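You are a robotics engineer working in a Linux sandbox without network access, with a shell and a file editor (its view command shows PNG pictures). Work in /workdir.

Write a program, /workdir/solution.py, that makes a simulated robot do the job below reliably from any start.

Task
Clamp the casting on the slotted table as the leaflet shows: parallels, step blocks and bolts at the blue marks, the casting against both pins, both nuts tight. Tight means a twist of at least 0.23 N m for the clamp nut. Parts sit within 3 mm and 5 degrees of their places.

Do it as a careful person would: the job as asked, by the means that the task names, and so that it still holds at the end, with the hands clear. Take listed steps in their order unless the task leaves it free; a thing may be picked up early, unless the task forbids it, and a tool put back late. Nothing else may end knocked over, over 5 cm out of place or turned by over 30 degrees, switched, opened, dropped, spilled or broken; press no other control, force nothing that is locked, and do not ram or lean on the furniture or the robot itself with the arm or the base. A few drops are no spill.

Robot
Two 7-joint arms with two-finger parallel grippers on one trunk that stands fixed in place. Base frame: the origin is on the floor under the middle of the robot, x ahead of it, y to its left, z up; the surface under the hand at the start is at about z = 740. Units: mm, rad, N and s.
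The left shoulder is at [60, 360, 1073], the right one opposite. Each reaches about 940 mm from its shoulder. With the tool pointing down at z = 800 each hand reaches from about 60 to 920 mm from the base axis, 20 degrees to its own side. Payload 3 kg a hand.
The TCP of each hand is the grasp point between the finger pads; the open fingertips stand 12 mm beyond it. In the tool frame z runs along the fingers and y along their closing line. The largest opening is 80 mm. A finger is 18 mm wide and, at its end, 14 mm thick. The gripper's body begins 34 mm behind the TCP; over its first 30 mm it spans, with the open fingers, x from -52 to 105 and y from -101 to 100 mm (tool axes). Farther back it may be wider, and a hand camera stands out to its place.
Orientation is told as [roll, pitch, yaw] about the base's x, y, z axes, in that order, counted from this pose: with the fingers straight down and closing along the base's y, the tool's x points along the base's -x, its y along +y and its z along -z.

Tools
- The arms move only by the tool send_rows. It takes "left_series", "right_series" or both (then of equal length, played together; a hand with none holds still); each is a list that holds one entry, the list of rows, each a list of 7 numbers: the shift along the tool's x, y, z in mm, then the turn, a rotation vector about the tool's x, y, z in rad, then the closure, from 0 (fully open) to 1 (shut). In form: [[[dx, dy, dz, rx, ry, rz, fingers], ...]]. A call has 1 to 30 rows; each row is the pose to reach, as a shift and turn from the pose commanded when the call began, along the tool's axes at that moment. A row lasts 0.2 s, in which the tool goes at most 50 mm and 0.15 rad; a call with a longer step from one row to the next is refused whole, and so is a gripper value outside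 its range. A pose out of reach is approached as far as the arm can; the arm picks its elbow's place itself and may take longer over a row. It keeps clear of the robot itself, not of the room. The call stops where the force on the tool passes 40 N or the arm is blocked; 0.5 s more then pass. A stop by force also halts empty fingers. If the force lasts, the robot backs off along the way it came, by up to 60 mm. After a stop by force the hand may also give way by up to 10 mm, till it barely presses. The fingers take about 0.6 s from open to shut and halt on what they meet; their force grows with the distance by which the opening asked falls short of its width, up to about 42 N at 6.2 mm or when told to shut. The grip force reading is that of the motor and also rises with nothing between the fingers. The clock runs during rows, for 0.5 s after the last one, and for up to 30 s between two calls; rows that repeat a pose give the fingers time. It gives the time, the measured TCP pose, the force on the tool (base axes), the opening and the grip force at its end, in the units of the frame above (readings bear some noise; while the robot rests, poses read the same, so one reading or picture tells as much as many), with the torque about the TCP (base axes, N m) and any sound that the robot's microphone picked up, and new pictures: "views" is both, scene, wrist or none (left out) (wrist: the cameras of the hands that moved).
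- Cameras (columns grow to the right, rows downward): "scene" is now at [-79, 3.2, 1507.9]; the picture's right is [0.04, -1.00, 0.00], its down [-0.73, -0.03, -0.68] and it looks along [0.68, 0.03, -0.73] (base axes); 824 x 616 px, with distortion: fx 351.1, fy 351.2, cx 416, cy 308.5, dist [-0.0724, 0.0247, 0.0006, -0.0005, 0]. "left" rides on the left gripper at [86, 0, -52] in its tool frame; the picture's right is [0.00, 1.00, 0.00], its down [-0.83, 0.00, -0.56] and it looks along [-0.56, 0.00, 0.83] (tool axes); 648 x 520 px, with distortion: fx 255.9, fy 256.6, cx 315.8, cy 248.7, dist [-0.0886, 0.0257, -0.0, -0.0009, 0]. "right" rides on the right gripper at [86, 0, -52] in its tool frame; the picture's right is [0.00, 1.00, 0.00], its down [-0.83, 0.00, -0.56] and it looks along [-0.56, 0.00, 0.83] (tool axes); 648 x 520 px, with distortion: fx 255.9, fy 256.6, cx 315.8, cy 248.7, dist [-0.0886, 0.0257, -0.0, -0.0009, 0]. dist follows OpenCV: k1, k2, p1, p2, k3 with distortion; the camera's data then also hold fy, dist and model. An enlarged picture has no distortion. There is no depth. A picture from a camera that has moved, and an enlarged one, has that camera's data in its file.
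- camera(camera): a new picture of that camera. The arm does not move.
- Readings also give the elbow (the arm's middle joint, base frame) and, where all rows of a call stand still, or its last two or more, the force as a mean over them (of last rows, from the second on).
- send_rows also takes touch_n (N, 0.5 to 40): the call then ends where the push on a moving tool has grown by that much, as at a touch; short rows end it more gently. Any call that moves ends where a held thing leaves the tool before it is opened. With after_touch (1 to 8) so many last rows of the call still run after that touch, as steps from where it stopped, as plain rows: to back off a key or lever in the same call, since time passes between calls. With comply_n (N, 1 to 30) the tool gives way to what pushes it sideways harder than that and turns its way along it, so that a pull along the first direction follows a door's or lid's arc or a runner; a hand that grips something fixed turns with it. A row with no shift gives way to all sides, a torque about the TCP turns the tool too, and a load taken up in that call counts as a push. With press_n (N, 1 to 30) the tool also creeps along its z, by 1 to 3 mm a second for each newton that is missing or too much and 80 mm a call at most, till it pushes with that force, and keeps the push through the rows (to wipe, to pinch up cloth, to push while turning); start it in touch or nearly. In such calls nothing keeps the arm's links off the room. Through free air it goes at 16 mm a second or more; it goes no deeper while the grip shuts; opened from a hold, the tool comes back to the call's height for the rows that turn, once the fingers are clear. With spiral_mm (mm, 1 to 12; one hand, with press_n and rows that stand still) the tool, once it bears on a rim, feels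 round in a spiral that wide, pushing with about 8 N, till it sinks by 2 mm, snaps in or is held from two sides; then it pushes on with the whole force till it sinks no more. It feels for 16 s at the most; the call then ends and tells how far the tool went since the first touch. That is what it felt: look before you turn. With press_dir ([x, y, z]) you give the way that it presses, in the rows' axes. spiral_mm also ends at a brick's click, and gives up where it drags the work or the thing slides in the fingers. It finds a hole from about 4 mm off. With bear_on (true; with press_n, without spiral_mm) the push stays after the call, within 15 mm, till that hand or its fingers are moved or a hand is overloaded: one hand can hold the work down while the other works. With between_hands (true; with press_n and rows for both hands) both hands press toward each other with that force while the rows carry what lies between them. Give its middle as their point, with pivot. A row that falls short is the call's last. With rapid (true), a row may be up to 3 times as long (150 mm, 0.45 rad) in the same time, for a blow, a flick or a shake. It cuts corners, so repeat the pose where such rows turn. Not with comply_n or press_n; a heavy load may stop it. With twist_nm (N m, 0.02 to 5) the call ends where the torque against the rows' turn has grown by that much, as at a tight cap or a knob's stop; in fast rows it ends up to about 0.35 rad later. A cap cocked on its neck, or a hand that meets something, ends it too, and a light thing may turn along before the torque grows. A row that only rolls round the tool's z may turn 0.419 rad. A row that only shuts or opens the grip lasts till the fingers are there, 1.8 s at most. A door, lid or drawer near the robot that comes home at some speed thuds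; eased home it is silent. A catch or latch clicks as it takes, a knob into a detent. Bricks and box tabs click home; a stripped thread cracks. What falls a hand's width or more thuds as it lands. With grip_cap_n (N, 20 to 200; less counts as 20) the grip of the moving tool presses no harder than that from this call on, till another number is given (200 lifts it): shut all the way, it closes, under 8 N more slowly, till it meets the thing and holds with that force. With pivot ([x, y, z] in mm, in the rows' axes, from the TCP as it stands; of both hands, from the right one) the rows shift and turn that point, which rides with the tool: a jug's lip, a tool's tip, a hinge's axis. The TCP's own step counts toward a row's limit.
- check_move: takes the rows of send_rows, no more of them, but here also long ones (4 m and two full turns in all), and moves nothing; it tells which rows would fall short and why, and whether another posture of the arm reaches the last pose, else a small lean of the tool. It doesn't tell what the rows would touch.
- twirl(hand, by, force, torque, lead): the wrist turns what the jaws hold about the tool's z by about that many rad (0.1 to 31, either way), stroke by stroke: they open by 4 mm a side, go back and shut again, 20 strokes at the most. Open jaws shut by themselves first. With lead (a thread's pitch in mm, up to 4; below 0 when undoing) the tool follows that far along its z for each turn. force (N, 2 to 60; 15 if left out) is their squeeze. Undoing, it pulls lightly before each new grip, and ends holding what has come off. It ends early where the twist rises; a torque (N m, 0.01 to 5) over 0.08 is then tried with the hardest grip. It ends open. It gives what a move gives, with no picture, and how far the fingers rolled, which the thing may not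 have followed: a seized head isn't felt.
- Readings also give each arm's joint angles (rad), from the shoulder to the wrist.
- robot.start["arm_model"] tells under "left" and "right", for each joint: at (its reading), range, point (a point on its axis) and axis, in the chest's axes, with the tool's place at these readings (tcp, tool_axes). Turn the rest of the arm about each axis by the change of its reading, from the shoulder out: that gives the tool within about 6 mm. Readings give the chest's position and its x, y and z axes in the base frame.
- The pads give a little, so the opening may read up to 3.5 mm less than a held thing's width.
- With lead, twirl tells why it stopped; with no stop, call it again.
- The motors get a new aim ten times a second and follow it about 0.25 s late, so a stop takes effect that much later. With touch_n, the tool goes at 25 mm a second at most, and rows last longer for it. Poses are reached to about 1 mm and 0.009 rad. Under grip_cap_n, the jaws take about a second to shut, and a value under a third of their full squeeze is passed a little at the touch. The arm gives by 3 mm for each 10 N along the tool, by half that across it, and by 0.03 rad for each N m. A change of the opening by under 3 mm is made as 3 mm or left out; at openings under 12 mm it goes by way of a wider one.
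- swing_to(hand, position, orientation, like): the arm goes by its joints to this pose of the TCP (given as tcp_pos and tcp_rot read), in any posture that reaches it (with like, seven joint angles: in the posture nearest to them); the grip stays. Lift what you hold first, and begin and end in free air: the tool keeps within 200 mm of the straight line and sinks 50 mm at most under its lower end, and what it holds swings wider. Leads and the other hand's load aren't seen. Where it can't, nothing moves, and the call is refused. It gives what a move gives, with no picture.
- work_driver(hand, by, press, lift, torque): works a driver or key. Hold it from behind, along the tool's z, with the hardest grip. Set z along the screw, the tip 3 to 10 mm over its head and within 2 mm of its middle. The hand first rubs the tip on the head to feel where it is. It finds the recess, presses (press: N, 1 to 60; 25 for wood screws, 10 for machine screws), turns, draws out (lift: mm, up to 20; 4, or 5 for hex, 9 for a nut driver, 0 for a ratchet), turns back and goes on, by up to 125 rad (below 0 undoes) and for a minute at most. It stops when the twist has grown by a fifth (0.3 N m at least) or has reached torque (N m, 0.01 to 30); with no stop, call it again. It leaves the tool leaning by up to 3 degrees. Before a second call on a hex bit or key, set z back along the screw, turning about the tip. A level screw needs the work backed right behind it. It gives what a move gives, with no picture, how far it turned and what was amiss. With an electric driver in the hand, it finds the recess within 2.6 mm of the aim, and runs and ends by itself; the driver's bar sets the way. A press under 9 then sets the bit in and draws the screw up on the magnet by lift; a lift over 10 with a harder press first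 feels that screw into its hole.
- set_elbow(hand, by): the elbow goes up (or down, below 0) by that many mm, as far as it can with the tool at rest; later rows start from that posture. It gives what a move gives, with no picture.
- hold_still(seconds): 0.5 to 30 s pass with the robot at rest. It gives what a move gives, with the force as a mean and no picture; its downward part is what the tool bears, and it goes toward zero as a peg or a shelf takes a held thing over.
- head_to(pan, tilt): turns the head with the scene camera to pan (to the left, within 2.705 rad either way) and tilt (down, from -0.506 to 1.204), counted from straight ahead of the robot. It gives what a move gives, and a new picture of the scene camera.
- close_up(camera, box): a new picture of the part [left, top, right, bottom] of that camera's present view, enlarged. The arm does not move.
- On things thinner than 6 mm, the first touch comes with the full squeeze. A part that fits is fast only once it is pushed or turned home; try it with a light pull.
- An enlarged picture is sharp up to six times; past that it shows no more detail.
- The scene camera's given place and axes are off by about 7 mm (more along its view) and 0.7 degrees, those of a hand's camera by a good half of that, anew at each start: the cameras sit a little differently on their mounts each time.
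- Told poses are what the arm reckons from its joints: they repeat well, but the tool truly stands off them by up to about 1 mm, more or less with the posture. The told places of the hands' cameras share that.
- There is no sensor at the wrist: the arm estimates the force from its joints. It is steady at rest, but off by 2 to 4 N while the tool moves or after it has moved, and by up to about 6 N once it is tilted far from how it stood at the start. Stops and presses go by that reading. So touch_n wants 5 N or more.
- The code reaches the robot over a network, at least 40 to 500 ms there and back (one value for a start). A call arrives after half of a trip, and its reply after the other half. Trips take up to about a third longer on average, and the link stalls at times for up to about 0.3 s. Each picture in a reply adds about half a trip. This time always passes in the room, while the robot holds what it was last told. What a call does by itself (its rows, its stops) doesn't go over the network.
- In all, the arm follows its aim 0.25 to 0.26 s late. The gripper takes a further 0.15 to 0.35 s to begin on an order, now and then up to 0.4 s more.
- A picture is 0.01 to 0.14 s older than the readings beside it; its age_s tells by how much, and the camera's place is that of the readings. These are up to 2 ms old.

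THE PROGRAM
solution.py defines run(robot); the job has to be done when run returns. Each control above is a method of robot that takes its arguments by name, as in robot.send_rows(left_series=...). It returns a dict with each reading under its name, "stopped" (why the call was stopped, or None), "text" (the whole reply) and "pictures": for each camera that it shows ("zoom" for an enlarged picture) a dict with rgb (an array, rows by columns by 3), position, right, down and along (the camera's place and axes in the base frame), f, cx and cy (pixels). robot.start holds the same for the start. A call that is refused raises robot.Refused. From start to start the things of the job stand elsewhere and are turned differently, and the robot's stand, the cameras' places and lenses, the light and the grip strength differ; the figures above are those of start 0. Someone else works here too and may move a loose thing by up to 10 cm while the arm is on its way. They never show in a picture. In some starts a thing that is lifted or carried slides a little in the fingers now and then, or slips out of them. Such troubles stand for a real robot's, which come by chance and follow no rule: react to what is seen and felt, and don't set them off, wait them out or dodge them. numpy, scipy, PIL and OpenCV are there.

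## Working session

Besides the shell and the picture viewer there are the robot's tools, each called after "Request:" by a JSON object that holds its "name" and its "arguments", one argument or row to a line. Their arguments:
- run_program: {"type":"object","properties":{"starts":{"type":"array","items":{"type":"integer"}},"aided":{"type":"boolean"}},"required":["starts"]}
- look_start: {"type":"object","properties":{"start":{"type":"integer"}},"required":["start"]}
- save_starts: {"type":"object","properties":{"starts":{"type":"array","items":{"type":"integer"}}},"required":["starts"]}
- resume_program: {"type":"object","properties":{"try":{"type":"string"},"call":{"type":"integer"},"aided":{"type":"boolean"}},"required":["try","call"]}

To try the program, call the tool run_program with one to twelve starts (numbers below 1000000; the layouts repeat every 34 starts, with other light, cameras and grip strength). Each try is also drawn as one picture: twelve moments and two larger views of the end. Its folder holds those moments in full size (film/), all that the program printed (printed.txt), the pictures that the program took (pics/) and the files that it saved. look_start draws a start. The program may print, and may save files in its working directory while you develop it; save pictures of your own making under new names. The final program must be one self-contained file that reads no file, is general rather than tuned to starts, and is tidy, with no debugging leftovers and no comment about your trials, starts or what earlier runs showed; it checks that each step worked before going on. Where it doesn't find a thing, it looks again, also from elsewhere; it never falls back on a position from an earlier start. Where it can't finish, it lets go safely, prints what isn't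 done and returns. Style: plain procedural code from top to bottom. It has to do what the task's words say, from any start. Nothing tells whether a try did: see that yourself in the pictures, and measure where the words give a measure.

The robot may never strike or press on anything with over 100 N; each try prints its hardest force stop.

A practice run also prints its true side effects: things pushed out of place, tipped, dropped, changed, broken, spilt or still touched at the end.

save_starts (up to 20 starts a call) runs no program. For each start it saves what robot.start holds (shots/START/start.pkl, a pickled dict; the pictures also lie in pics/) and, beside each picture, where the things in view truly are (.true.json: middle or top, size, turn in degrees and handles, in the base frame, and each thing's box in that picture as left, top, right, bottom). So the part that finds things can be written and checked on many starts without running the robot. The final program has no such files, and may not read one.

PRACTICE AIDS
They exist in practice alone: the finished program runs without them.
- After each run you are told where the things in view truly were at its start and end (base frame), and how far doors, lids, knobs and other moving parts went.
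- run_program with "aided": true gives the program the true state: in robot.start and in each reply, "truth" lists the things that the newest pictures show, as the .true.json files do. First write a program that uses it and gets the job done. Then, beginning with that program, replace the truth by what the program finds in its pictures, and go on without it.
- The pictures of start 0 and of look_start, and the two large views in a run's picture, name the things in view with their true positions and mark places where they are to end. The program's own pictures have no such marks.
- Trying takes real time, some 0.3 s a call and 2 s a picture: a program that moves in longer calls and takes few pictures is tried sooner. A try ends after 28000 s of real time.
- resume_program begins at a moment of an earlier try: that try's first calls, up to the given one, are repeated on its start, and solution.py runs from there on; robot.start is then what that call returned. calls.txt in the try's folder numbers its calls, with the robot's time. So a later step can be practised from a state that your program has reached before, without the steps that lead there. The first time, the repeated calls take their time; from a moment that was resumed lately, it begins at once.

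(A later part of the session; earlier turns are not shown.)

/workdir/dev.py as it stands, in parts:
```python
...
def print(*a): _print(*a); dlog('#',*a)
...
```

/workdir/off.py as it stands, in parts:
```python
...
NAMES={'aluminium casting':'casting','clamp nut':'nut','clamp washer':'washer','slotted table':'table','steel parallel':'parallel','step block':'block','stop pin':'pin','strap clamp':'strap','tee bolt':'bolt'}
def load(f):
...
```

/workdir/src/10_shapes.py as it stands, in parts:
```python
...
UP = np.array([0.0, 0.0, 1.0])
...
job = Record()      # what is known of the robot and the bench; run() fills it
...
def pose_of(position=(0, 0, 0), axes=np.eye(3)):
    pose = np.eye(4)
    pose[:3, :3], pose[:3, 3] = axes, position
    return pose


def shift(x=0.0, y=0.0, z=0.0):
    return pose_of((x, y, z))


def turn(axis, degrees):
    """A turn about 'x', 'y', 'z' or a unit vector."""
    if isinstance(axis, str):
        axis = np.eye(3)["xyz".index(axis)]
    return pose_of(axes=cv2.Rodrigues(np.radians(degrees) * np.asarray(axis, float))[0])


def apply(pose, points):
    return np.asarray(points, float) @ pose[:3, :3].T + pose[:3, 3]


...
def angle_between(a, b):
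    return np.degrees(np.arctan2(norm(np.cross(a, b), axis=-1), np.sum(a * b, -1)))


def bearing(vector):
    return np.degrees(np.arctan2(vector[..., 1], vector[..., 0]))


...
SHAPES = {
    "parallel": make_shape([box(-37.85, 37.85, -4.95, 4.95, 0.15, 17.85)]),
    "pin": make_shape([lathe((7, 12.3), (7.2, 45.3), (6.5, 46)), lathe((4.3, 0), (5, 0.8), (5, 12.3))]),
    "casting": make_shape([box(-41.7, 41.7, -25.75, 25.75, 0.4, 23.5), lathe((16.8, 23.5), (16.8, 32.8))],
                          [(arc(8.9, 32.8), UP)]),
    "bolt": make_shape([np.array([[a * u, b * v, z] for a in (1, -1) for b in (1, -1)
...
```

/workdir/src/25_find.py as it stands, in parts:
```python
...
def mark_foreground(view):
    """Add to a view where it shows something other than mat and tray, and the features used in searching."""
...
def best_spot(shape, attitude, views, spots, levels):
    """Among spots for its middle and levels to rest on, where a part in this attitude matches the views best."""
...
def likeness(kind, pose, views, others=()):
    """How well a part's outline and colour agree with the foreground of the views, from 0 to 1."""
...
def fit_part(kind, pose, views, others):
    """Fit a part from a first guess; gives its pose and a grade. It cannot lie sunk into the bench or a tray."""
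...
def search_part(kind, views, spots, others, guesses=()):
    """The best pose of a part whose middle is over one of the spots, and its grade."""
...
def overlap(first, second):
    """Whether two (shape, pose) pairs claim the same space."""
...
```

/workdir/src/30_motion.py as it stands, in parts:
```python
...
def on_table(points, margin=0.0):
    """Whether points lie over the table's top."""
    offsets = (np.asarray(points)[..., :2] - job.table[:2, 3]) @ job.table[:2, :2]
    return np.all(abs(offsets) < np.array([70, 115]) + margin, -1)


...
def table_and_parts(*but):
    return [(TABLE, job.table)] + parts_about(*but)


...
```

View /workdir/m.png

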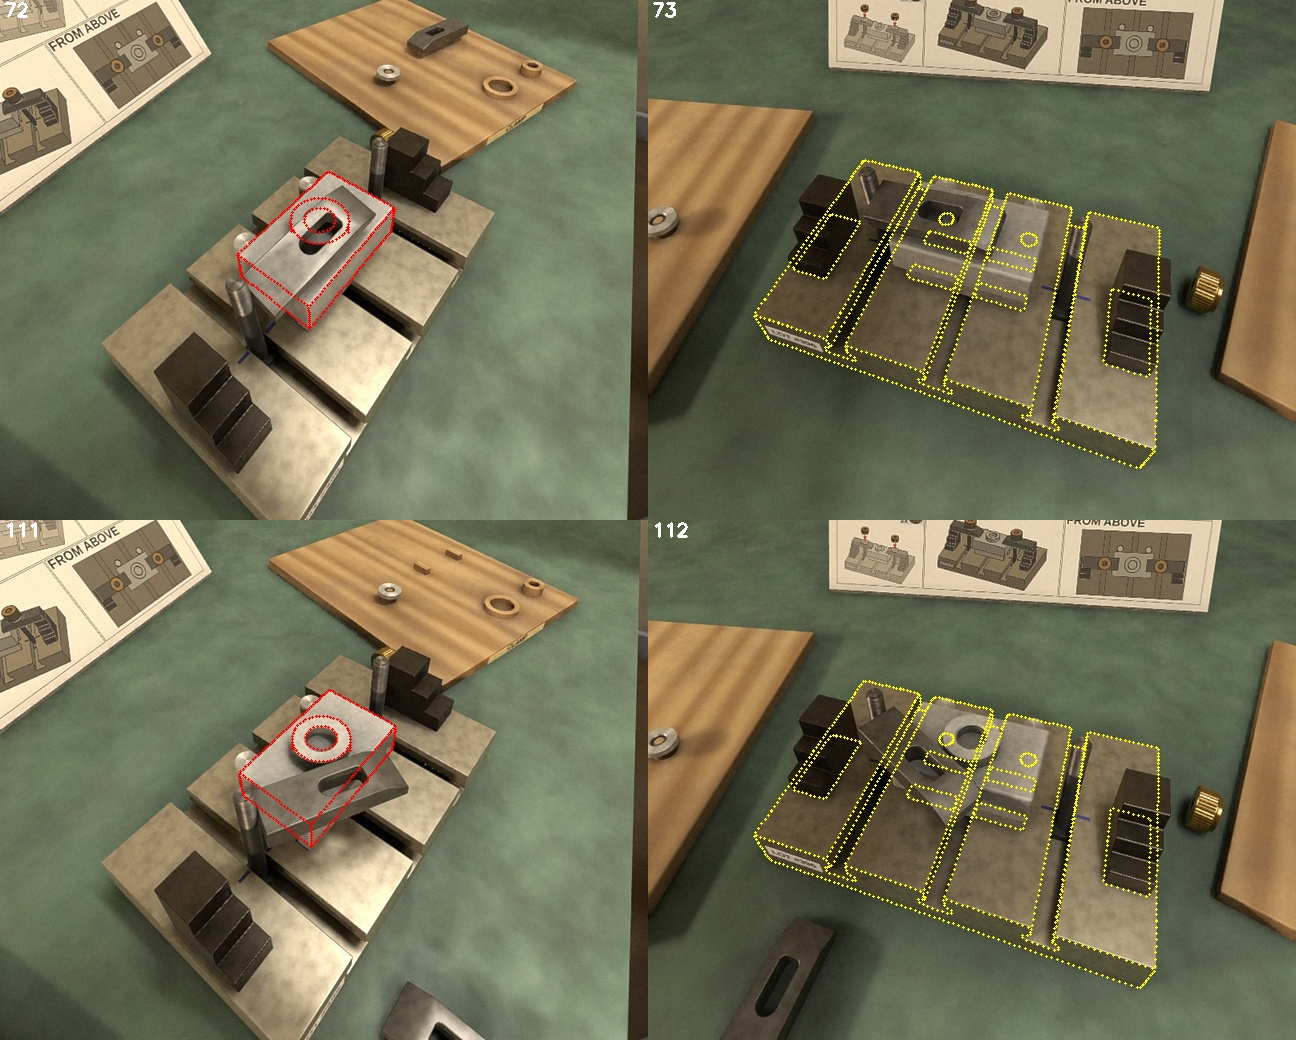

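```bash
cd /workdir && cat src/25_find.py
```

```text
# ---------------------------------------------------------------- finding things

def match_on_level(view, evidence, z, outlines, yaws, middle, reach, against):
    """Find a flat pattern in an image of evidence; gives its pose and how well it matches."""
    cell = 2.0
    half = int(max(norm(outline, axis=1).max() for outline in outlines) / cell) + 10
    count = int(reach / cell) + half
    x, y = np.mgrid[-count:count + 1, -count:count + 1] * cell + np.asarray(middle)[:2, None, None]
    level = sample(evidence.astype(np.float32), project(view, np.dstack([x, y, np.full_like(x, z)])))
    level = cv2.GaussianBlur(level, (0, 0), 1.0)
    best = None, 0.0
    for yaw in yaws:
        pattern = np.zeros((2 * half + 1, 2 * half + 1), np.uint8)
        for outline in outlines:
            cv2.fillConvexPoly(pattern, np.int32((apply(turn("z", yaw), outline)[:, 1::-1] / cell + half) * 8), 1, 8, 3)
        rim = grown(pattern, 8) - pattern
        weights = np.float32(pattern / pattern.sum() - against * (rim / rim.sum()))
        _, score, _, (column, row) = cv2.minMaxLoc(cv2.matchTemplate(level, weights, cv2.TM_CCORR))
        if score > best[1]:
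            best = shift(x[row + half, 0], y[0, column + half], z) @ turn("z", yaw), score
    return best


def table_from_marks(view):
    tint = view.blueness - view.warmth
    return match_on_level(view, ramp(tint - np.median(tint), 0.45, 0.65), BENCH_Z + 32,
                          [rectangle(*mark, 0) for mark in BLUE_MARKS], np.arange(-60, 60.1, 1.5), (650, 0), 300, 0.7)


def learn_mat_colour(views):
    """The green mat's colour as each camera sees it, from the views of the table."""
    for hand in HANDS:
        colours = np.vstack([np.c_[view.warmth[around], view.blueness[around]] for view in views if view.hand == hand
                             for around in [grown(silhouette(view, [(TABLE, job.table)]), 8) == 0]])
        greenest = np.percentile(colours[:, 0], 20)
        job.mat_colour[hand] = np.median(colours[abs(colours[:, 0] - greenest) < 0.07], 0)


def off_mat(view):
    return ramp(view.warmth - job.mat_colour[view.hand][0], 0.07, 0.15)


def find_tray(side, views):
    """The wooden tray on one side of the table, unless it is seen to be where it was."""
    view, leeway = views[0], (8, 8, 0.3, 0.05, 0.05, 3)
    if side in job.trays and fit_shape(TRAY_BOARD, job.trays[side], views, (2, 1.5), leeway)[1] > 0.25:
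        return
    wood = ramp(view.warmth - job.mat_colour[view.hand][0], 0.2, 0.33)
    tray, score = match_on_level(view, wood, BENCH_Z + 12, [rectangle(-140, 140, -110, 110, 0)],
                                 np.arange(-45, 45.1, 2), job.table[:3, 3] + [0, 290 * HANDS[side], 0], 130, 0.7)
    if score > 0.4:
        tray, share = fit_shape(TRAY_BOARD, tray, views, (8, 5, 3, 2, 1.5), leeway)
        if share > 0.3:
            job.trays[side] = tray


def find_leaflet(view):
    """The leaflet that stands behind the table, from the line on which its paper meets the mat."""
    paper = off_mat(view) * ramp(view.blueness - job.mat_colour[view.hand][1], -0.22, -0.12)
    leaflet, score = match_on_level(view, paper, BENCH_Z, [rectangle(0, 30, -218, 218, 0)], np.arange(-45, 45.1, 2),
                                    job.table[:3, 3] + [230, 0, 0], 130, 0.7)
    if score > 0.4:
        job.leaflet = leaflet


def furniture():
    """What stands on the bench besides the parts, as (shape, pose) pairs."""
    things = [(TABLE, job.table), (LEAFLET, job.leaflet)] + [(TRAYS[side], pose) for side, pose in job.trays.items()]
    return [(shape, pose) for shape, pose in things if pose is not None]


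def known_edges(view):
    """The pixels on the edges of the table and of the parts that are in their places."""
    mask = np.zeros(view.size[::-1], np.uint8)
    things = table_and_parts(*loose_parts())
    for shape, pose in things:
        columns, rows = np.int32(visible_edges(shape, pose, view, in_the_way(view, things))[1].T)
        mask[rows, columns] = 1
    return mask


def mark_foreground(view):
    """Add to a view where it shows something other than mat and tray, and the features used in searching."""
    if hasattr(view, "foreground"):
        return
    scale = pixels_per_mm(view, onto_level(view, view.size / 2, BENCH_Z + 15))
    trays = silhouette(view, [(TRAYS[side], pose) for side, pose in job.trays.items()])
    table = silhouette(view, [(TABLE, job.table)])
    blind = grown(silhouette(view, hand_in_view(view)), 6 + 0.03 * view.f)
    wood = (trays > table) & (blind == 0) & (view.warmth > job.mat_colour[view.hand][0] + 0.27)
    if wood.sum() > 8000:
        job.wood_colour[view.hand] = np.median(view.warmth[wood]), np.median(view.blueness[wood])
    warmth, blueness = job.wood_colour.get(view.hand, job.mat_colour[view.hand] + [0.38, -0.22])
    greyness = view.blueness - blueness - 1.5 * (view.warmth - warmth)
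    small = cv2.resize(view.light, None, fx=0.25 / scale, fy=0.25 / scale, interpolation=cv2.INTER_AREA)
    around = cv2.blur(cv2.morphologyEx(small, cv2.MORPH_CLOSE, np.ones((17, 17))), (5, 5))
    view.shade = view.light - cv2.resize(around, tuple(view.size))
    view.brass = ramp(-greyness, 0.2, 0.35)
    dark = ramp(-view.shade, 0.75, 1.05)
    on_wood, on_mat = np.maximum.reduce([ramp(greyness, 0.17, 0.3), view.brass, dark]), np.maximum(off_mat(view), dark)
    either = grown(trays, 1 + scale) > grown(trays, -1 - scale)
    foreground = np.where(either, np.minimum(on_mat, on_wood), np.where(trays, on_wood, on_mat))
    tops = silhouette(view, [(TRAY_BOARD, pose @ np.diag([1, 1, 0, 1])) for pose in job.trays.values()])
    view.known = (grown(table, 1 + scale) == 0) & (blind == 0)
    view.known &= (grown(np.uint8(trays > tops), 1) == 0) | (view.brass > 0.5)
    if job.leaflet is not None:
        view.known &= silhouette(view, [(LEAFLET, job.leaflet)]) == 0
    pixels = np.dstack(np.meshgrid(*map(np.arange, view.size)))
    view.known &= (job.bench[cells_of(onto_level(view, pixels, BENCH_Z))] | trays) > 0
    view.foreground = np.float32(foreground * view.known)

    spread = 1.6 * scale
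    known = cv2.GaussianBlur(np.float32(view.known), (0, 0), spread)
    smooth = cv2.GaussianBlur(view.foreground, (0, 0), spread) / np.maximum(known, 0.05)
    falls = [-cv2.Sobel(smooth, cv2.CV_32F, *order) * known * spread * 2.5 / 8 for order in ((1, 0), (0, 1))]
    fresh = 1 - grown(known_edges(view), 2 * scale)
    ridges = [ridge * fresh for ridge in ridges_of(view, scale, 1.3)]
    view.features = np.float32(np.dstack(falls + ridges)).reshape(-1, 4)


def note_bench(views):
    """Widen the map of the bench by the mat that these views show."""
    for view in views:
        mat = (off_mat(view) < 0.3) & (abs(view.blueness - job.mat_colour[view.hand][1]) < 0.1)
        _, labels, stats, _ = cv2.connectedComponentsWithStats(cv2.erode(np.uint8(mat), np.ones((5, 5))))
        rows, columns = np.nonzero((labels > 0) & (stats[labels, cv2.CC_STAT_AREA] > 5000))
        seen = onto_level(view, np.c_[columns, rows][::7], BENCH_Z)[:, :2]
        job.bench[cells_of(seen[norm(seen - job.table[:2, 3], axis=1) < 800])] = 1
    cv2.fillConvexPoly(job.bench, cv2.convexHull(cv2.findNonZero(job.bench)), 1)


def resting_ways(kind):
    """The attitudes in which a part may lie, coarsely spaced."""
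    faces, period = {
        "parallel": ([("x", 0), ("x", 90)], 180),
        "casting": ([("x", 0), ("x", 90), ("x", 180), ("y", 90)], 180),
        "block": ([("x", 0), ("x", 90), ("x", -90), ("y", 90), ("y", -131)], 360),
        "strap": ([("x", 0), ("x", 180), ("x", 90), ("x", -90), ("y", 20), ("y", -20)], 360),
        "pin": ([("x", 0), ("x", 180), ("x", 90)], 360),
        "bolt": ([("x", 0), ("x", 93)], 360),
        "washer": ([("x", 0), ("x", 30), ("x", 90)], 360),
        "nut": ([("x", tilt) for tilt in range(0, 181, 30)], 360),
    }[kind]
    ways = []
    for axis, tilt in faces:
        yaws = np.arange(0, period, 30 if kind in ("nut", "washer") else 12)
        if kind in ROUND and tilt in (0, 180):
            yaws = yaws[:7] if kind == "bolt" else yaws[:1]
        ways += [turn("z", yaw) @ turn(axis, tilt) for yaw in yaws]
    return ways


def floor_under(points):
    """The height of the bench, or of the tray on it, under each point."""
    floor = np.full(len(points), BENCH_Z)
    for tray in job.trays.values():
        floor[np.all(abs(apply(inv(tray), points)[:, :2]) < (136, 106), 1)] = tray[2, 3]
    return floor


def best_spot(shape, attitude, views, spots, levels):
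    """Among spots for its middle and levels to rest on, where a part in this attitude matches the views best."""
    rise = -apply(attitude, shape.corners - shape.centre)[:, 2].min()
    places = np.array([np.c_[spots, np.full(len(spots), level + rise)] for level in levels]).reshape(-1, 3)
    middle = places.mean(0)
    pose = shift(*middle) @ attitude @ shift(*-shape.centre)
    scores = np.where(places[:, 2] - rise < floor_under(places) - 3, -10.0, 0.0)
    for view in views:
        seen, pixels, _, across, outline = visible_edges(shape, pose, view)
        if outline.sum() < 8:
            continue
        keep = slice(None, None, 1 + len(seen) // 70)
        lengths, pixels, across, outline = shape.lengths[seen][keep], pixels[keep], across[keep], outline[keep]
        rim, ridge = lengths * outline / max(lengths @ outline, 1), 0.6 * lengths / lengths.sum()
        weights = np.c_[across * rim[:, None], doubled(across) * ridge[:, None]]
        at = np.rint((project(view, places) - project(view, middle))[:, None] + pixels).astype(int)
        at = np.clip(at[..., 1], 0, view.size[1] - 1) * view.size[0] + np.clip(at[..., 0], 0, view.size[0] - 1)
        scores += view.features.take(at, axis=0).reshape(len(places), -1) @ np.float32(weights).ravel()
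    best = scores.argmax()
    return scores[best] / len(views), shift(*places[best] - middle) @ pose


def likeness(kind, pose, views, others=()):
    """How well a part's outline and colour agree with the foreground of the views, from 0 to 1."""
    shape, fills, rims, colours = SHAPES[kind], [], [], []
    for view in views:
        scale = pixels_per_mm(view, pose[:3, 3])
        body = silhouette(view, [(shape, pose)])
        free = view.known & (grown(silhouette(view, others), scale) == 0)
        inside = (grown(body, -0.8 * scale) > 0) & free
        rim = (grown(body, 1 + 4 * scale) > grown(body, 1 + scale)) & free
        if inside.sum() > 20 and rim.sum() > 20:
            fills.append(view.foreground[inside].mean())
            rims.append(view.foreground[rim].mean())
            colours.append((view.brass[inside].mean(), np.median(view.shade[inside])))
    if not fills:
        return 0.85 if on_table(pose[:3, 3], 40) else 0.4
    brass, shade = np.mean(colours, 0)
    if kind == "nut":
        colour = ramp(brass, 0.1, 0.4)
    elif kind == "block":
        colour = ramp(-shade, 0.2, 0.5)
    elif kind in ("strap", "bolt"):
        colour = ramp(-brass, -0.5, -0.2)
    else:
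        colour = ramp(-brass, -0.5, -0.2) * ramp(shade, -0.9, -0.6)
    return ramp(np.mean(fills), 0.3, 0.75) * (1 - 0.8 * np.mean(rims)) * colour


def resting_levels(kind, spots):
    """The heights on which a part may rest at these spots: mat, tray and holders, or the table and what is on it."""
    levels = []
    if not on_table(spots).all():
        levels += [0, 12] + [20] * (kind in ("strap", "washer"))
    if on_table(spots).mean() > 0.3:
        levels += [32, 50, 74, 87] + {"pin": [20], "bolt": [9, 13], "nut": [99]}.get(kind, [])
    return BENCH_Z + np.array(levels)


def settled(kind, pose, view):
    """A pose rid of small errors of sight: level if it nearly is, and down on what it nearly rests on."""
    shape = SHAPES[kind]
    centre = apply(pose, shape.centre)
    upmost = max(np.vstack([pose[:3, :3].T, -pose[:3, :3].T]), key=lambda axis: axis[2])
    if angle_between(upmost, UP) < 4 and (kind != "bolt" or pose[2, 2] > 0.9):
        pose = turned_about(pose, centre, aligning(upmost, UP))
    drop = min(resting_levels(kind, centre[None]) + 0.1 - apply(pose, shape.corners)[:, 2].min(), key=abs)
    sight = centre - view.camera[:3, 3]
    return shift(*sight * drop / sight[2]) @ pose if abs(drop) < 3.5 else pose


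def fit_part(kind, pose, views, others):
    """Fit a part from a first guess; gives its pose and a grade. It cannot lie sunk into the bench or a tray."""
    shape = SHAPES[kind]
    pose, share = fit_shape(shape, pose, views, (3, 2.5, 2, 1.5, 1), others=among(others))
    corners = apply(pose, shape.corners)
    sunk = np.max(floor_under(corners) - corners[:, 2])
    return pose, share * likeness(kind, pose, views, others) * (1 - ramp(sunk, 2.5, 6))


def search_part(kind, views, spots, others, guesses=()):
    """The best pose of a part whose middle is over one of the spots, and its grade."""
    shape, levels, guesses = SHAPES[kind], resting_levels(kind, spots), list(guesses)
    trials = [best_spot(shape, way, views, spots, levels) for way in resting_ways(kind)]
    trials.sort(key=lambda trial: -trial[0])
    nudges = [np.eye(4), turn("z", 6), turn("z", -6)]
    nudges += [turn("z", yaw) @ turn("x", 13) @ turn("z", -yaw) for yaw in range(0, 360, 60)]
    nearby = np.mgrid[-3:3.1:1.5, -3:3.1:1.5].reshape(2, -1).T
    for score, pose in trials[:4]:
        if score > max(0.2, 0.75 * trials[0][0]):
            middle, attitude = apply(pose, shape.centre), pose_of(axes=pose[:3, :3])
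            foot = apply(pose, shape.corners)[:, 2].min()
            feet = sorted({*levels, *np.clip(foot + np.array([-8, -4, 4]), BENCH_Z, None)})
            nudged = [best_spot(shape, nudge @ attitude, views, middle[:2] + nearby, feet) for nudge in nudges]
            guesses.append(max(nudged, key=lambda trial: trial[0])[1])
    if not guesses:
        return trials[0][1], 0.0
    results = [fit_part(kind, guess, views, others) for guess in guesses + [trials[0][1]]]
    pose, grade = max(results, key=lambda result: result[1])
    if grade < 0.4:
        return pose, grade
    if kind in WAISTS:
        results.append(fit_part(kind, pose @ turned_about(np.eye(4), WAISTS[kind] * UP, turn("x", 180)), views, others))
    # Of two poses that fit, the one that accounts for more edges is the likelier.
    return max(results, key=lambda result: (result[1] - 0.35) * sum(
        shape.lengths[visible_edges(shape, result[0], view)[0]].sum() for view in views))


def unexplained_patches(views, things):
    """Patches of the bench, as lists of spots, over which all views show something other than these things."""
    cell = 3.0
    x, y = np.mgrid[300:1050:cell, job.table[1, 3] - 630:job.table[1, 3] + 630:cell]
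    filled = np.zeros(x.shape, np.uint8)
    rests = [view.foreground * (1 - grown(silhouette(view, things), 1.5)) for view in views]
    for z in BENCH_Z + np.array([4, 10, 16, 23, 30]):
        pixels = [project(view, np.dstack([x, y, np.full_like(x, z)])) for view in views]
        filled |= np.min([sample(rest, at) for rest, at in zip(rests, pixels)], 0) > 0.55
    count, labels = cv2.connectedComponents(cv2.morphologyEx(filled, cv2.MORPH_OPEN, np.ones((2, 2)), anchor=(0, 0)))
    patches = []
    for label in range(1, count):
        patch = np.uint8(labels == label)
        if 8 <= patch.sum() < 2500:
            inside = grown(cv2.morphologyEx(patch, cv2.MORPH_CLOSE, np.ones((5, 5))), 1) > 0
            patches.append(np.c_[x[inside], y[inside]])
    return patches


def find_parts(views, wanted, known):
    """Explain what the views show by parts of the wanted kinds; gives (kind, pose, grade) triples."""
    for view in views:
        mark_foreground(view)
    wanted, known, found, tried = list(wanted), list(known), [], set()
    for _ in range(3):
        offers = []
        for spots in unexplained_patches(views, known):
            if spots.tobytes() in tried:
                continue
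            tried.add(spots.tobytes())
            spots = spots[::1 + len(spots) // 500]
            area = 9 * len(spots)
            kinds = [kind for kind in FOOTPRINTS if kind in wanted and min(FOOTPRINTS[kind], 2160) < area]
            for kind in sorted(kinds, key=lambda kind: abs(np.log(2 * FOOTPRINTS[kind] / area))):
                offers.append((kind, *search_part(kind, views, spots, known)))
                if offers[-1][2] > 0.8:
                    break
        for kind, pose, grade in sorted(offers, key=lambda offer: -offer[2]):
            if grade > 0.4 and kind in wanted and not any(overlap((SHAPES[kind], pose), thing) for thing in known):
                wanted.remove(kind)
                known.append((SHAPES[kind], pose))
                found.append((kind, pose, grade))
        if not offers or not wanted:
            break
    return found


def find_on_table(kind, views):
    """The table has the colour of the parts, so on it they are found by their edges alone; gives a pose or None."""
    known, tile = table_and_parts(), np.mgrid[-24:24.1:3, -24:24.1:3, 0:1].reshape(3, -1).T
    offers = [search_part(kind, views, apply(job.table, tile + [x, y, 0])[:, :2], known)
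              for x in (-48, 0, 48) for y in (-96, -48, 0, 48, 96)]
    solids = [(shape, pose) for shape, pose in known if shape is not SHAPES["bolt"]]
    offers = [offer for offer in offers if not any(overlap((SHAPES[kind], offer[0]), thing) for thing in solids)]
    guesses = [step.pose for step in steps_left() if step.kind == kind]
    if kind == "bolt":      # it may lie in a slot, with its head sticking out
        guesses += [turn("z", yaw) @ shift(x, y, -14) @ turn("y", 90)
                    for yaw in (0, 180) for x in range(-107, -76, 5) for y in (-60, 0, 60)]
    offers += [fit_part(kind, job.table @ guess, views, known) for guess in guesses]
    return max((offer for offer in offers if offer[1] > 0.45), key=lambda offer: offer[1], default=None)


def overlap(first, second):
    """Whether two (shape, pose) pairs claim the same space."""
    for (shape, pose), (other, other_pose) in ((first, second), (second, first)):
        points = apply(inv(other_pose) @ pose, shape.centre + 0.9 * (shape.points - shape.centre))
        inside = np.any([(points @ faces[:, :3].T + faces[:, 3]).max(1) < -1 for faces in other.planes], 0)
        if inside.mean() > 0.06:
            return True
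    return False
```

```bash
cd /workdir && cat src/10_shapes.py src/20_vision.py
```

```text
"""Clamp the casting on the slotted table, step by step as the leaflet shows.

The hand cameras are calibrated on the table's blue marks. Every part is found by
fitting its shape to the edges in the pictures, gripped where the hand has room,
measured again in the fingers, set in its place and checked there.
Units are mm, N and degrees; poses are 4 x 4 matrices.
"""
from types import SimpleNamespace as Record

import cv2
import numpy as np
from numpy.linalg import inv, norm
from scipy.optimize import least_squares
from scipy.spatial import ConvexHull
from scipy.spatial.transform import Rotation

cv2.setNumThreads(1)

BENCH_Z = 740.0
HANDS = {"left": 1, "right": -1}
UP = np.array([0.0, 0.0, 1.0])
PITCH = 1.5         # of the bolts' thread
BOLT_PLAY = 1.7     # how far a nut may draw its bolt up before it is tight, with some to spare
TWIST = 0.26        # N m; a nut has to stand 0.23

job = Record()      # what is known of the robot and the bench; run() fills it


class Trouble(Exception):
    """A step did not work out."""


# ---------------------------------------------------------------- poses

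def pose_of(position=(0, 0, 0), axes=np.eye(3)):
    pose = np.eye(4)
    pose[:3, :3], pose[:3, 3] = axes, position
    return pose


def shift(x=0.0, y=0.0, z=0.0):
    return pose_of((x, y, z))


def turn(axis, degrees):
    """A turn about 'x', 'y', 'z' or a unit vector."""
    if isinstance(axis, str):
        axis = np.eye(3)["xyz".index(axis)]
    return pose_of(axes=cv2.Rodrigues(np.radians(degrees) * np.asarray(axis, float))[0])


def apply(pose, points):
    return np.asarray(points, float) @ pose[:3, :3].T + pose[:3, 3]


def turned_about(pose, point, rotation):
    return shift(*point) @ rotation @ shift(*-np.asarray(point)) @ pose


def unit(vectors):
    return vectors / np.maximum(norm(vectors, axis=-1, keepdims=True), 1e-9)


def angle_between(a, b):
    return np.degrees(np.arctan2(norm(np.cross(a, b), axis=-1), np.sum(a * b, -1)))


def bearing(vector):
    return np.degrees(np.arctan2(vector[..., 1], vector[..., 0]))


def wrap(degrees, period=360.0):
    return (degrees + period / 2) % period - period / 2


def aligning(a, b):
    """The shortest turn that takes direction a to direction b."""
    return turn(unit(np.cross(a, b)), angle_between(a, b))


def ramp(value, low, high):
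    return np.clip((value - low) / (high - low), 0, 1)


# ---------------------------------------------------------------- shapes

def box(x0, x1, y0, y1, z0, z1):
    return np.array([[x, y, z] for x in (x0, x1) for y in (y0, y1) for z in (z0, z1)], float)


def arc(radius, z, x=0.0, y=0.0, start=0, end=360, steps=24):
    angles = np.radians(np.linspace(start, end, steps + 1))
    return np.c_[x + radius * np.cos(angles), y + radius * np.sin(angles), np.full(steps + 1, z)]


def lathe(*profile, x=0.0, y=0.0, steps=24):
    """A round body from (radius, z) pairs."""
    return np.vstack([arc(radius, z, x, y, steps=steps)[:-1] for radius, z in profile])


def slab(outline, y0, y1):
    """An outline in x and z, drawn out along y."""
    return np.array([[x, y, z] for x, z in outline for y in (y0, y1)], float)


def rectangle(x0, x1, y0, y1, z):
    return np.array([[x0, y0, z], [x1, y0, z], [x1, y1, z], [x0, y1, z], [x0, y0, z]], float)


def make_shape(pieces, lines=(), spacing=2.0):
    """A solid of convex pieces, with points along its edges.

    lines are (polyline, face normal) pairs: rims of holes and painted marks.
    Soft edges lie on round faces and show only where they form the outline.
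    """
    hulls = [ConvexHull(piece) for piece in pieces]
    planes = [np.unique(hull.equations.round(5), axis=0) for hull in hulls]
    edges = []
    for index, hull in enumerate(hulls):
        normals = hull.equations[:, :3]
        for face, neighbours in enumerate(hull.neighbors):
            for corner, other in enumerate(neighbours):
                if other > face and normals[face] @ normals[other] < 0.9999:
                    a, b = hull.points[np.delete(hull.simplices[face], corner)]
                    edges.append((a, b, normals[face], normals[other], index))
    for line, normal in lines:
        edges += [(a, b, normal, normal, -1) for a, b in zip(line, line[1:])]
    rows = []
    for a, b, first, second, index in edges:
        count = max(1, int(norm(b - a) / spacing))
        rows += [np.r_[a + (b - a) * (k + 0.5) / count, unit(b - a), first, second, norm(b - a) / count, index]
                 for k in range(count)]
    rows = np.array(rows)
    for index, faces in enumerate(planes):
        seam = (rows[:, :3] @ faces[:, :3].T + faces[:, 3]).max(1) < 0.02
        rows = rows[~seam | (rows[:, 13] == index) | (rows[:, 13] < 0)]
    corners = np.vstack(pieces)
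    centre = (corners.min(0) + corners.max(0)) / 2
    balance = np.average([piece.mean(0) for piece in pieces], 0, [hull.volume for hull in hulls])
    return Record(pieces=pieces, planes=planes, corners=corners, centre=centre, balance=balance,
                  radius=norm(corners - centre, axis=1).max(), points=rows[:, :3], tangents=rows[:, 3:6],
                  first=rows[:, 6:9], second=rows[:, 9:12], lengths=rows[:, 12],
                  soft=(np.sum(rows[:, 6:9] * rows[:, 9:12], 1) > 0.94) & (rows[:, 13] >= 0))


# The slotted table: origin in the middle of its top, x along the slots toward the pin holes.
BLUE_MARKS = [(x0, x1, *sorted((side * y0, side * y1))) for side in (1, -1)
              for x0, x1, y0, y1 in ((-36, 12, 87, 111), (9, 19, 7, 38), (-19, -9, 7, 38))]
TABLE = make_shape(
    [box(-70, 70, -115, 115, -32, -19)]
    + [box(-70, 70, y0, y1, -11.5, 0) for y0, y1 in ((-115, -66), (-54, -6), (6, 54), (66, 115))]
    + [box(-70, 70, y0, y1, -19, -11.5) for y0, y1 in ((-115, -69.7), (-50.3, -9.7), (9.7, 50.3), (69.7, 115))],
    [(rectangle(*mark, 0.2), UP) for mark in BLUE_MARKS]
    + [(arc(5.4, 0, 33, y, steps=16), UP) for y in (30, -30)], spacing=3.0)

# The parts stand upright on their origins.
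SHAPES = {
    "parallel": make_shape([box(-37.85, 37.85, -4.95, 4.95, 0.15, 17.85)]),
    "pin": make_shape([lathe((7, 12.3), (7.2, 45.3), (6.5, 46)), lathe((4.3, 0), (5, 0.8), (5, 12.3))]),
    "casting": make_shape([box(-41.7, 41.7, -25.75, 25.75, 0.4, 23.5), lathe((16.8, 23.5), (16.8, 32.8))],
                          [(arc(8.9, 32.8), UP)]),
    "bolt": make_shape([np.array([[a * u, b * v, z] for a in (1, -1) for b in (1, -1)
                                  for u, v in ((8.8, 6.8), (6.8, 8.8)) for z in (0.1, 5.9)]),
                        lathe((4.9, 5.9), (4.9, 86), (4, 87))]),
    "block": make_shape([box(0, 23.9, -11.9, 11.9, 0.1, 41.9), box(-12, 0, -11.9, 11.9, 0.1, 27.9),
                         box(-23.9, -12, -11.9, 11.9, 0.1, 13.9)]),
    "strap": make_shape([slab([(38.9, 0.1), (38.9, 12.9), (-25.5, 12.9), (-38.9, 5.8), (-38.9, 0.1)], -12.9, 12.9)],
                        [(np.vstack([arc(5.8, z, 1.4, 0, -90, 90, 8), arc(3, z, -17, 2.8, 90, 180, 3),
                                     arc(3, z, -17, -2.8, 180, 270, 3), [[1.4, -5.8, z]]]), normal)
                         for z, normal in ((12.9, UP), (0.1, -UP))]),
    "washer": make_shape([lathe((11.95, 0), (12.55, 0.6), (12.55, 4.4), (11.95, 5), steps=32)],
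                         [(arc(5.9, 5), UP), (arc(5.9, 0), -UP)]),
    "nut": make_shape([lathe((13.5, 3), (14.2, 3.7), (14.2, 14.5), (14, 15.4), (13.4, 16), steps=32),
                       lathe((11.9, 0.1), (11.9, 3), steps=32)], [(arc(5.5, 16), UP), (arc(5.5, 0.1), -UP)]),
}
BOLT_HEAD, BOLT_SHANK = (make_shape([piece], spacing=1.0) for piece in SHAPES["bolt"].pieces)
ROUND = ("pin", "bolt", "washer", "nut")
WAISTS = {"casting": 12, "strap": 6.5, "nut": 9.5}      # turned over about this height, these look much the same
FOOTPRINTS = {"casting": 2700, "strap": 1000, "block": 900, "parallel": 700, "nut": 450, "bolt": 250,
              "washer": 300, "pin": 140}        # the least area of bench that each covers

# A tray has its origin in the middle of its top; on it are holders for bolt, pin, washer and strap.
TRAY_BOARD = make_shape([box(-140, 140, -110, 110, -12, 0)], spacing=4.0)
TRAYS = {side: make_shape(TRAY_BOARD.pieces
                          + [lathe((radius, 0), (radius, height), x=x, y=y * sign, steps=12)
                             for x, y, radius, height in ((-100, 25, 17.5, 8), (-100, 80, 11.5, 10), (-15, -55, 9, 8))]
                          + [box(-5, 15, 45 * sign + y - 4, 45 * sign + y + 4, 0, 8) for y in (-28, 28)], spacing=50)
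         for side, sign in HANDS.items()}

# The leaflet leans back from its origin, the middle of its lower edge.
LEAFLET = make_shape([slab([(-3, 0), (-3, 5), (139, 266), (200, 0)], -218, 218)], spacing=50)

# The hand, in the tool's frame. A finger's origin is on its pad.
FINGER = make_shape([box(-9, 9, 0, 13.7, -6.5, 12),
                     np.vstack([box(-9, 9, 0, 13.7, -7, -6.5), box(-10, 10, 11, 25.5, -24.5, -24)]),
                     box(-10, 10, 11, 25.5, -34, -24)], spacing=50)
PALM = make_shape([box(-21, 21, -101, 101, -104, -34), box(-52, -21, -17, 17, -82, -45),
                   slab([(92, -48), (108, -69), (88, -90), (21, -100), (21, -80), (71, -60)], -16, 16),
                   lathe((48, -104), (68, -170), (68, -280), steps=10)], spacing=50)
POINTING_DOWN = turn("y", 180)


# ---------------------------------------------------------------- pictures

def make_view(picture, hand):
    """A picture without distortion, with its camera and its colour channels."""
    rgb, f, cx, cy = picture["rgb"], picture["f"], picture["cx"], picture["cy"]
    if "dist" in picture:
        lens = np.array([[f, 0, cx], [0, picture["fy"], cy], [0, 0, 1]])
        rgb = cv2.undistort(rgb, lens, np.array(picture["dist"], float), None,
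                            np.array([[f, 0, cx], [0, f, cy], [0, 0, 1]]))
    axes = Rotation.from_matrix(np.c_[picture["right"], picture["down"], picture["along"]]).as_matrix()
    told = pose_of(picture["position"], axes)
    red, green, blue = cv2.split(np.log(cv2.GaussianBlur(rgb.astype(np.float32), (0, 0), 1.0) + 4))
    warmth, blueness = red - green, blue - green
    level = np.exp(green / 2) / 10
    return Record(hand=hand, told=told, camera=told @ job.mount_error.get(hand, np.eye(4)), tool=None,
                  load=[], f=f, middle=np.array([cx, cy]), size=np.array(rgb.shape[1::-1]),
                  warmth=warmth, blueness=blueness, light=green,
                  contrast=cv2.merge([2 * level, 1.5 * level * warmth, 1.2 * level * blueness]))


def project(view, points):
    seen = (points - view.camera[:3, 3]) @ view.camera[:3, :3]
    return seen[..., :2] / np.maximum(seen[..., 2:], 1.0) * view.f + view.middle


def sight_lines(view, pixels):
    flat = (pixels - view.middle) / view.f
    return np.concatenate([flat, np.ones_like(flat[..., :1])], -1) @ view.camera[:3, :3].T


def onto_level(view, pixels, z):
    rays, eye = sight_lines(view, pixels), view.camera[:3, 3]
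    return eye + rays * (z - eye[2]) / np.minimum(rays[..., 2:], -1e-3)


def pixels_per_mm(view, point):
    return view.f / max((point - view.camera[:3, 3]) @ view.camera[:3, 2], 20.0)


def in_picture(view, pixels, border=2):
    return np.all((pixels > border) & (pixels < view.size - 1 - border), -1)


def sample(image, pixels, outside=0.0):
    return cv2.remap(image, pixels.astype(np.float32), None, cv2.INTER_LINEAR, borderValue=outside)


def silhouette(view, things):
    """The pixels covered by (shape, pose) pairs."""
    mask = np.zeros(view.size[::-1], np.uint8)
    for shape, pose in things:
        for piece in shape.pieces:
            pixels = np.clip(project(view, apply(pose, piece)), -8000, 8000)
            cv2.fillConvexPoly(mask, cv2.convexHull(np.int32(pixels * 8)), 1, cv2.LINE_8, 3)
    return mask


def grown(mask, pixels):
    """A mask grown, or shrunk, by so many pixels."""
    side = 2 * int(round(abs(pixels))) + 1
    kernel = cv2.getStructuringElement(cv2.MORPH_ELLIPSE, (side, side))
    return (cv2.dilate if pixels > 0 else cv2.erode)(mask, kernel)


# ---------------------------------------------------------------- fitting shapes to edges

def hidden_by(shape, points, eye, margin=-0.1):
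    """Which points the shape hides from the eye (all in the shape's frame)."""
    hidden = np.zeros(len(points), bool)
    near = norm(np.cross(shape.centre - eye, unit(eye - points)), axis=1) < shape.radius + 2
    if near.any():
        for faces in shape.planes:
            height = points[near] @ faces[:, :3].T + faces[:, 3] - margin
            slope = (eye - points[near]) @ faces[:, :3].T + 1e-9
            cut = -height / slope
            hidden[near] |= np.where(slope < 0, cut, 0).max(1) < np.where(slope > 0, cut, 1).min(1)
    return hidden


def visible_edges(shape, pose, view, others=()):
    """The edge points that a view shows: their numbers, pixels, directions and outline sides."""
    eye = apply(inv(pose), view.camera[:3, 3])
    first = np.sum((eye - shape.points) * shape.first, 1) > 0
    second = np.sum((eye - shape.points) * shape.second, 1) > 0
    seen = np.flatnonzero((first != second) | (first & ~shape.soft))
    seen = seen[~hidden_by(shape, shape.points[seen], eye)]
    seen = seen[in_picture(view, project(view, apply(pose, shape.points[seen])), 4)]
    for other, other_pose, margin in others:
        frame = inv(other_pose) @ pose
        seen = seen[~hidden_by(other, apply(frame, shape.points[seen]), apply(frame, eye), margin)]
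    points = shape.points[seen]
    pixels = project(view, apply(pose, points))
    along = unit(project(view, apply(pose, points + 0.1 * shape.tangents[seen])) - pixels)
    across = along[:, ::-1] * [1, -1]
    outward = project(view, apply(pose, points + 0.1 * (shape.first + shape.second)[seen])) - pixels
    across *= np.where(np.sum(across * outward, 1) < 0, -1, 1)[:, None]
    return seen, pixels, along, across, (first != second)[seen]


def measure_edges(shape, pose, view, reach, others=()):
    """Look for the picture's edges within reach of the shape's.

    Each one found gives a plane through the camera in which the shape's point must lie.
    """
    seen, pixels, along, across, outline = visible_edges(shape, pose, view, others)
    if len(seen) < 5:
        return None
    scale = pixels_per_mm(view, apply(pose, shape.centre))
    span = max(reach * scale, 2.0)
    offsets = np.arange(-np.ceil(span) - 2, np.ceil(span) + 2.1, 0.5)
    line = pixels[:, None] + across[:, None] * offsets[:, None]
    profile = sum(sample(view.contrast, np.clip(line + k * max(1.0, 0.4 * scale) * along[:, None], 0, view.size - 1))
                  for k in (-2, -1, 0, 1, 2)) / 5
    slope, offsets = norm(profile[:, 6:] - profile[:, :-6], axis=2), offsets[3:-3]
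    before, here, after = slope[:, :-2], slope[:, 1:-1], slope[:, 2:]
    appeal = np.sqrt(np.minimum(here, 0.5)) * np.exp(-0.7 * (offsets[1:-1] / span) ** 2)
    appeal *= (here >= before) & (here > after)
    best = np.arange(len(seen)), appeal.argmax(1)
    bend = np.minimum(before[best] - 2 * here[best] + after[best], -1e-6)
    offset = offsets[1:-1][best[1]] + 0.25 * np.clip((before[best] - after[best]) / bend, -2, 2)
    found = pixels + across * offset[:, None]
    normals = unit(np.cross(sight_lines(view, found), sight_lines(view, found + along)))
    strength = ramp(here[best], 0.025, 0.09) * (appeal[best] > 0)
    return Record(view=view, points=shape.points[seen], normals=normals, strength=strength, outline=outline,
                  lengths=shape.lengths[seen], blur=0.12 + 0.45 / scale)


def misses(edges, pose):
    return np.sum((apply(pose, edges.points) - edges.view.camera[:3, 3]) * edges.normals, 1)


def fit_shape(shape, pose, views, reaches=(4, 2.5, 1.5, 1), leeway=(5, 5, 5, 10, 10, 10), frame=np.eye(3),
              others=lambda view: ()):
    """Move a shape onto the edges in the views; gives its pose and the share of edges that agree.

    leeway is how far it may plausibly shift (mm) and turn (degrees) along the frame's axes.
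    """
    axes = np.kron(np.eye(2), frame)
    prior = axes @ np.diag(1 / np.r_[leeway[:3], np.radians(leeway[3:])] ** 2) @ axes.T
    moved, found = np.zeros(6), []
    for reach in reaches:
        found = [measure_edges(shape, pose, view, reach, others(view)) for view in views]
        found = [edges for edges in found if edges]
        for width in (0.6, 0.4, 0.25):
            centre = apply(pose, shape.centre)
            matrix, vector = prior.copy(), -prior @ moved
            for edges in found:
                miss = misses(edges, pose)
                weight = edges.strength * np.minimum(edges.lengths, 2) / (edges.blur ** 2 * 12)
                weight = weight / (1 + (miss / max(width * reach, 1.5 * edges.blur)) ** 2) ** 2
                rows = np.c_[edges.normals, np.cross(apply(pose, edges.points) - centre, edges.normals)]
                matrix += rows.T @ (rows * weight[:, None])
                vector -= rows.T @ (weight * miss)
            step = np.linalg.solve(matrix, vector)
            pose = shift(*step[:3]) @ turned_about(pose, centre, pose_of(axes=cv2.Rodrigues(step[3:])[0]))
            moved += step
    agreed = total = 0.0
    for edges in found:
        weight = edges.lengths * np.where(edges.outline, 1.0, 0.5)
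        agreed += np.sum(weight * edges.strength * np.exp(-0.5 * (misses(edges, pose) / (2 * edges.blur)) ** 2))
        total += weight.sum()
    return pose, agreed / (total + 10)


def ridges_of(view, scale, spread):
    """The edges of a view, smeared over so many mm, with their directions as doubled angles."""
    contrast = cv2.GaussianBlur(view.contrast, (0, 0), max(0.3, 0.27 * spread * scale))
    dx, dy = (cv2.Sobel(contrast, cv2.CV_32F, *order) / 8 for order in ((1, 0), (0, 1)))
    power = np.sum(dx * dx + dy * dy, 2) + (0.025 / max(1.0, 0.46 * spread * scale)) ** 2
    return [cv2.GaussianBlur(np.sum(part, 2) / power, (0, 0), spread * scale)
            for part in (dx * dx - dy * dy, 2 * dx * dy)]


def doubled(directions):
    return np.c_[directions[:, 0] ** 2 - directions[:, 1] ** 2, 2 * directions[:, 0] * directions[:, 1]]


def likely_poses(shape, poses, shifts, view, others, count=4):
    """Try each pose with each shift in one view; gives the best few to start a fit from."""
    ridges = np.dstack(ridges_of(view, pixels_per_mm(view, apply(poses[0], shape.centre)), 0.5))
    trials = []
    for pose in poses:
        seen, _, _, across, _ = visible_edges(shape, pose, view, others)
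        if len(seen) > 5:
            found = sample(ridges, project(view, apply(pose, shape.points[seen]) + shifts[:, None]))
            scores = np.sum(found * doubled(across), 2) @ shape.lengths[seen] / (shape.lengths[seen].sum() + 10)
            for _ in range(2):
                best = scores.argmax()
                trials.append((scores[best], shift(*shifts[best]) @ pose))
                scores[norm(shifts - shifts[best], axis=1) < 2.5] = -1
    return [pose for _, pose in sorted(trials, key=lambda trial: -trial[0])[:count]]


# ---------------------------------------------------------------- the slotted table

def calibrate_cameras(views):
    """Find each hand camera's error of mounting and the table's pose from views of the table."""
    found, tables = [], []
    for view in views:
        table, score = table_from_marks(view)
        if score > 0.3:
            table, share = fit_shape(TABLE, table, [view], (5, 3, 2, 1.5, 1), (8, 8, 8, 1, 1, 2), others=in_the_way)
            if share > 0.3:
                found.append(measure_edges(TABLE, table, view, 1.0, in_the_way(view)))
                tables.append(table)
    if any(sum(edges.view.hand == hand for edges in found) < 2 for hand in HANDS):
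        return False

    def unpack(values):
        errors = {hand: pose_of(six[:3], cv2.Rodrigues(np.radians(six[3:]))[0])
                  for hand, six in zip(HANDS, values[:12].reshape(2, 6))}
        return errors, shift(*values[12:15]) @ turn("z", values[15])

    def residuals(values):
        errors, table = unpack(values)
        rows = [values[:12] / np.tile([4, 4, 4, 0.6, 0.6, 0.6], 2) * 0.5, [40 * (values[14] - BENCH_Z - 32)]]
        for edges in found:
            seen = apply(inv(edges.view.told @ errors[edges.view.hand]) @ table, edges.points)
            rows.append(np.sum(seen * (edges.normals @ edges.view.camera[:3, :3]), 1) * edges.strength)
        return np.concatenate(rows)

    guess = np.r_[np.zeros(12), tables[0][:2, 3], BENCH_Z + 32, bearing(tables[0][:3, 0])]
    guess = least_squares(residuals, guess).x
    job.mount_error, job.table = unpack(least_squares(residuals, guess, loss="soft_l1", f_scale=0.3).x)
    for view in views:
        view.camera = view.told @ job.mount_error[view.hand]
    return True
```

```bash
cd /workdir && cat > t29.py <<'E'
from off import *
for f in sys.argv[1:]:
    d,V=load(f); kind=d['kind']
    for v in V: mark_foreground(v)
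    tr=[t for t in V[-1].truth if NAMES.get(t['name'])==kind]
    print(f,[(t['centre'],t['tilt'],t['yaw']) for t in tr])
    known, tile = table_and_parts(), np.mgrid[-24:24.1:3, -24:24.1:3, 0:1].reshape(3, -1).T
    for x in (-48,0,48):
        for y in (-96,-48,0,48,96):
            spots=apply(job.table, tile + [x, y, 0])[:, :2]
            p,g=search_part(kind,V,spots,known)
            if g>0.3: print(x,y,round(g,2),apply(p,SHAPES[kind].centre),round(bearing(p[:3,0])),round(angle_between(p[:3,2],UP)),[overlap((SHAPES[kind],p),t) for t in known])
    for t in tr:
        if on_table(np.array(t['centre'])):
            for yaw in (0,90,180,270):
                p=shift(*t['centre'])@turn('z',t['yaw']+yaw)@shift(*-SHAPES[kind].centre)
                q,g=fit_part(kind,p,V,known); print('truth',yaw,round(g,2),round(likeness(kind,q,V,known),2),[round(best_spot(SHAPES[kind],pose_of(axes=p[:3,:3]),V,np.array([t['centre'][:2]]),[t['centre'][2]-6.5])[0],2)],[overlap((SHAPES[kind],q),t) for t in known])
E
python3 t29.py runs/026_start107/d073_table_strap.pkl runs/026_start107/d112_table_strap.pkl; ls runs/*/d*_table_*.pkl | wc -l
```

```text
runs/026_start107/d073_table_strap.pkl [([616.0, 97.0, 827.0], 17, 74.0), ([651.0, -277.0, 766.0], 0, -115.0)]
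truth 0 0.38 0.85 [np.float64(0.16)] [False, False, False, False, False, False, False, False, False, False, False, False, False, False]
truth 90 0.0 0.0 [np.float64(-0.03)] [False, False, False, False, False, False, False, False, False, False, False, False, False, True]
truth 180 0.42 0.85 [np.float64(0.14)] [False, False, False, False, False, False, False, False, False, False, False, False, False, False]
truth 270 0.0 0.0 [np.float64(-0.02)] [False, False, False, False, False, False, False, False, False, False, False, False, False, False]
runs/026_start107/d112_table_strap.pkl [([601.0, 103.0, 820.0], 0, 51.0), ([500.0, 161.0, 746.0], 0, 170.0)]
truth 0 0.7 0.85 [np.float64(0.18)] [False, False, False, False, False, False, False, False, False, False, False, False, False, False, False]
truth 90 0.25 0.85 [np.float64(-0.05)] [False, False, False, False, False, False, False, False, False, False, False, False, False, True, False]
truth 180 0.53 0.85 [np.float64(0.11)] [False, False, False, False, False, False, False, False, False, False, False, False, False, False, False]
truth 270 0.29 0.85 [np.float64(-0.02)] [False, False, False, False, False, False, False, False, False, False, False, False, False, True, False]
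114
```

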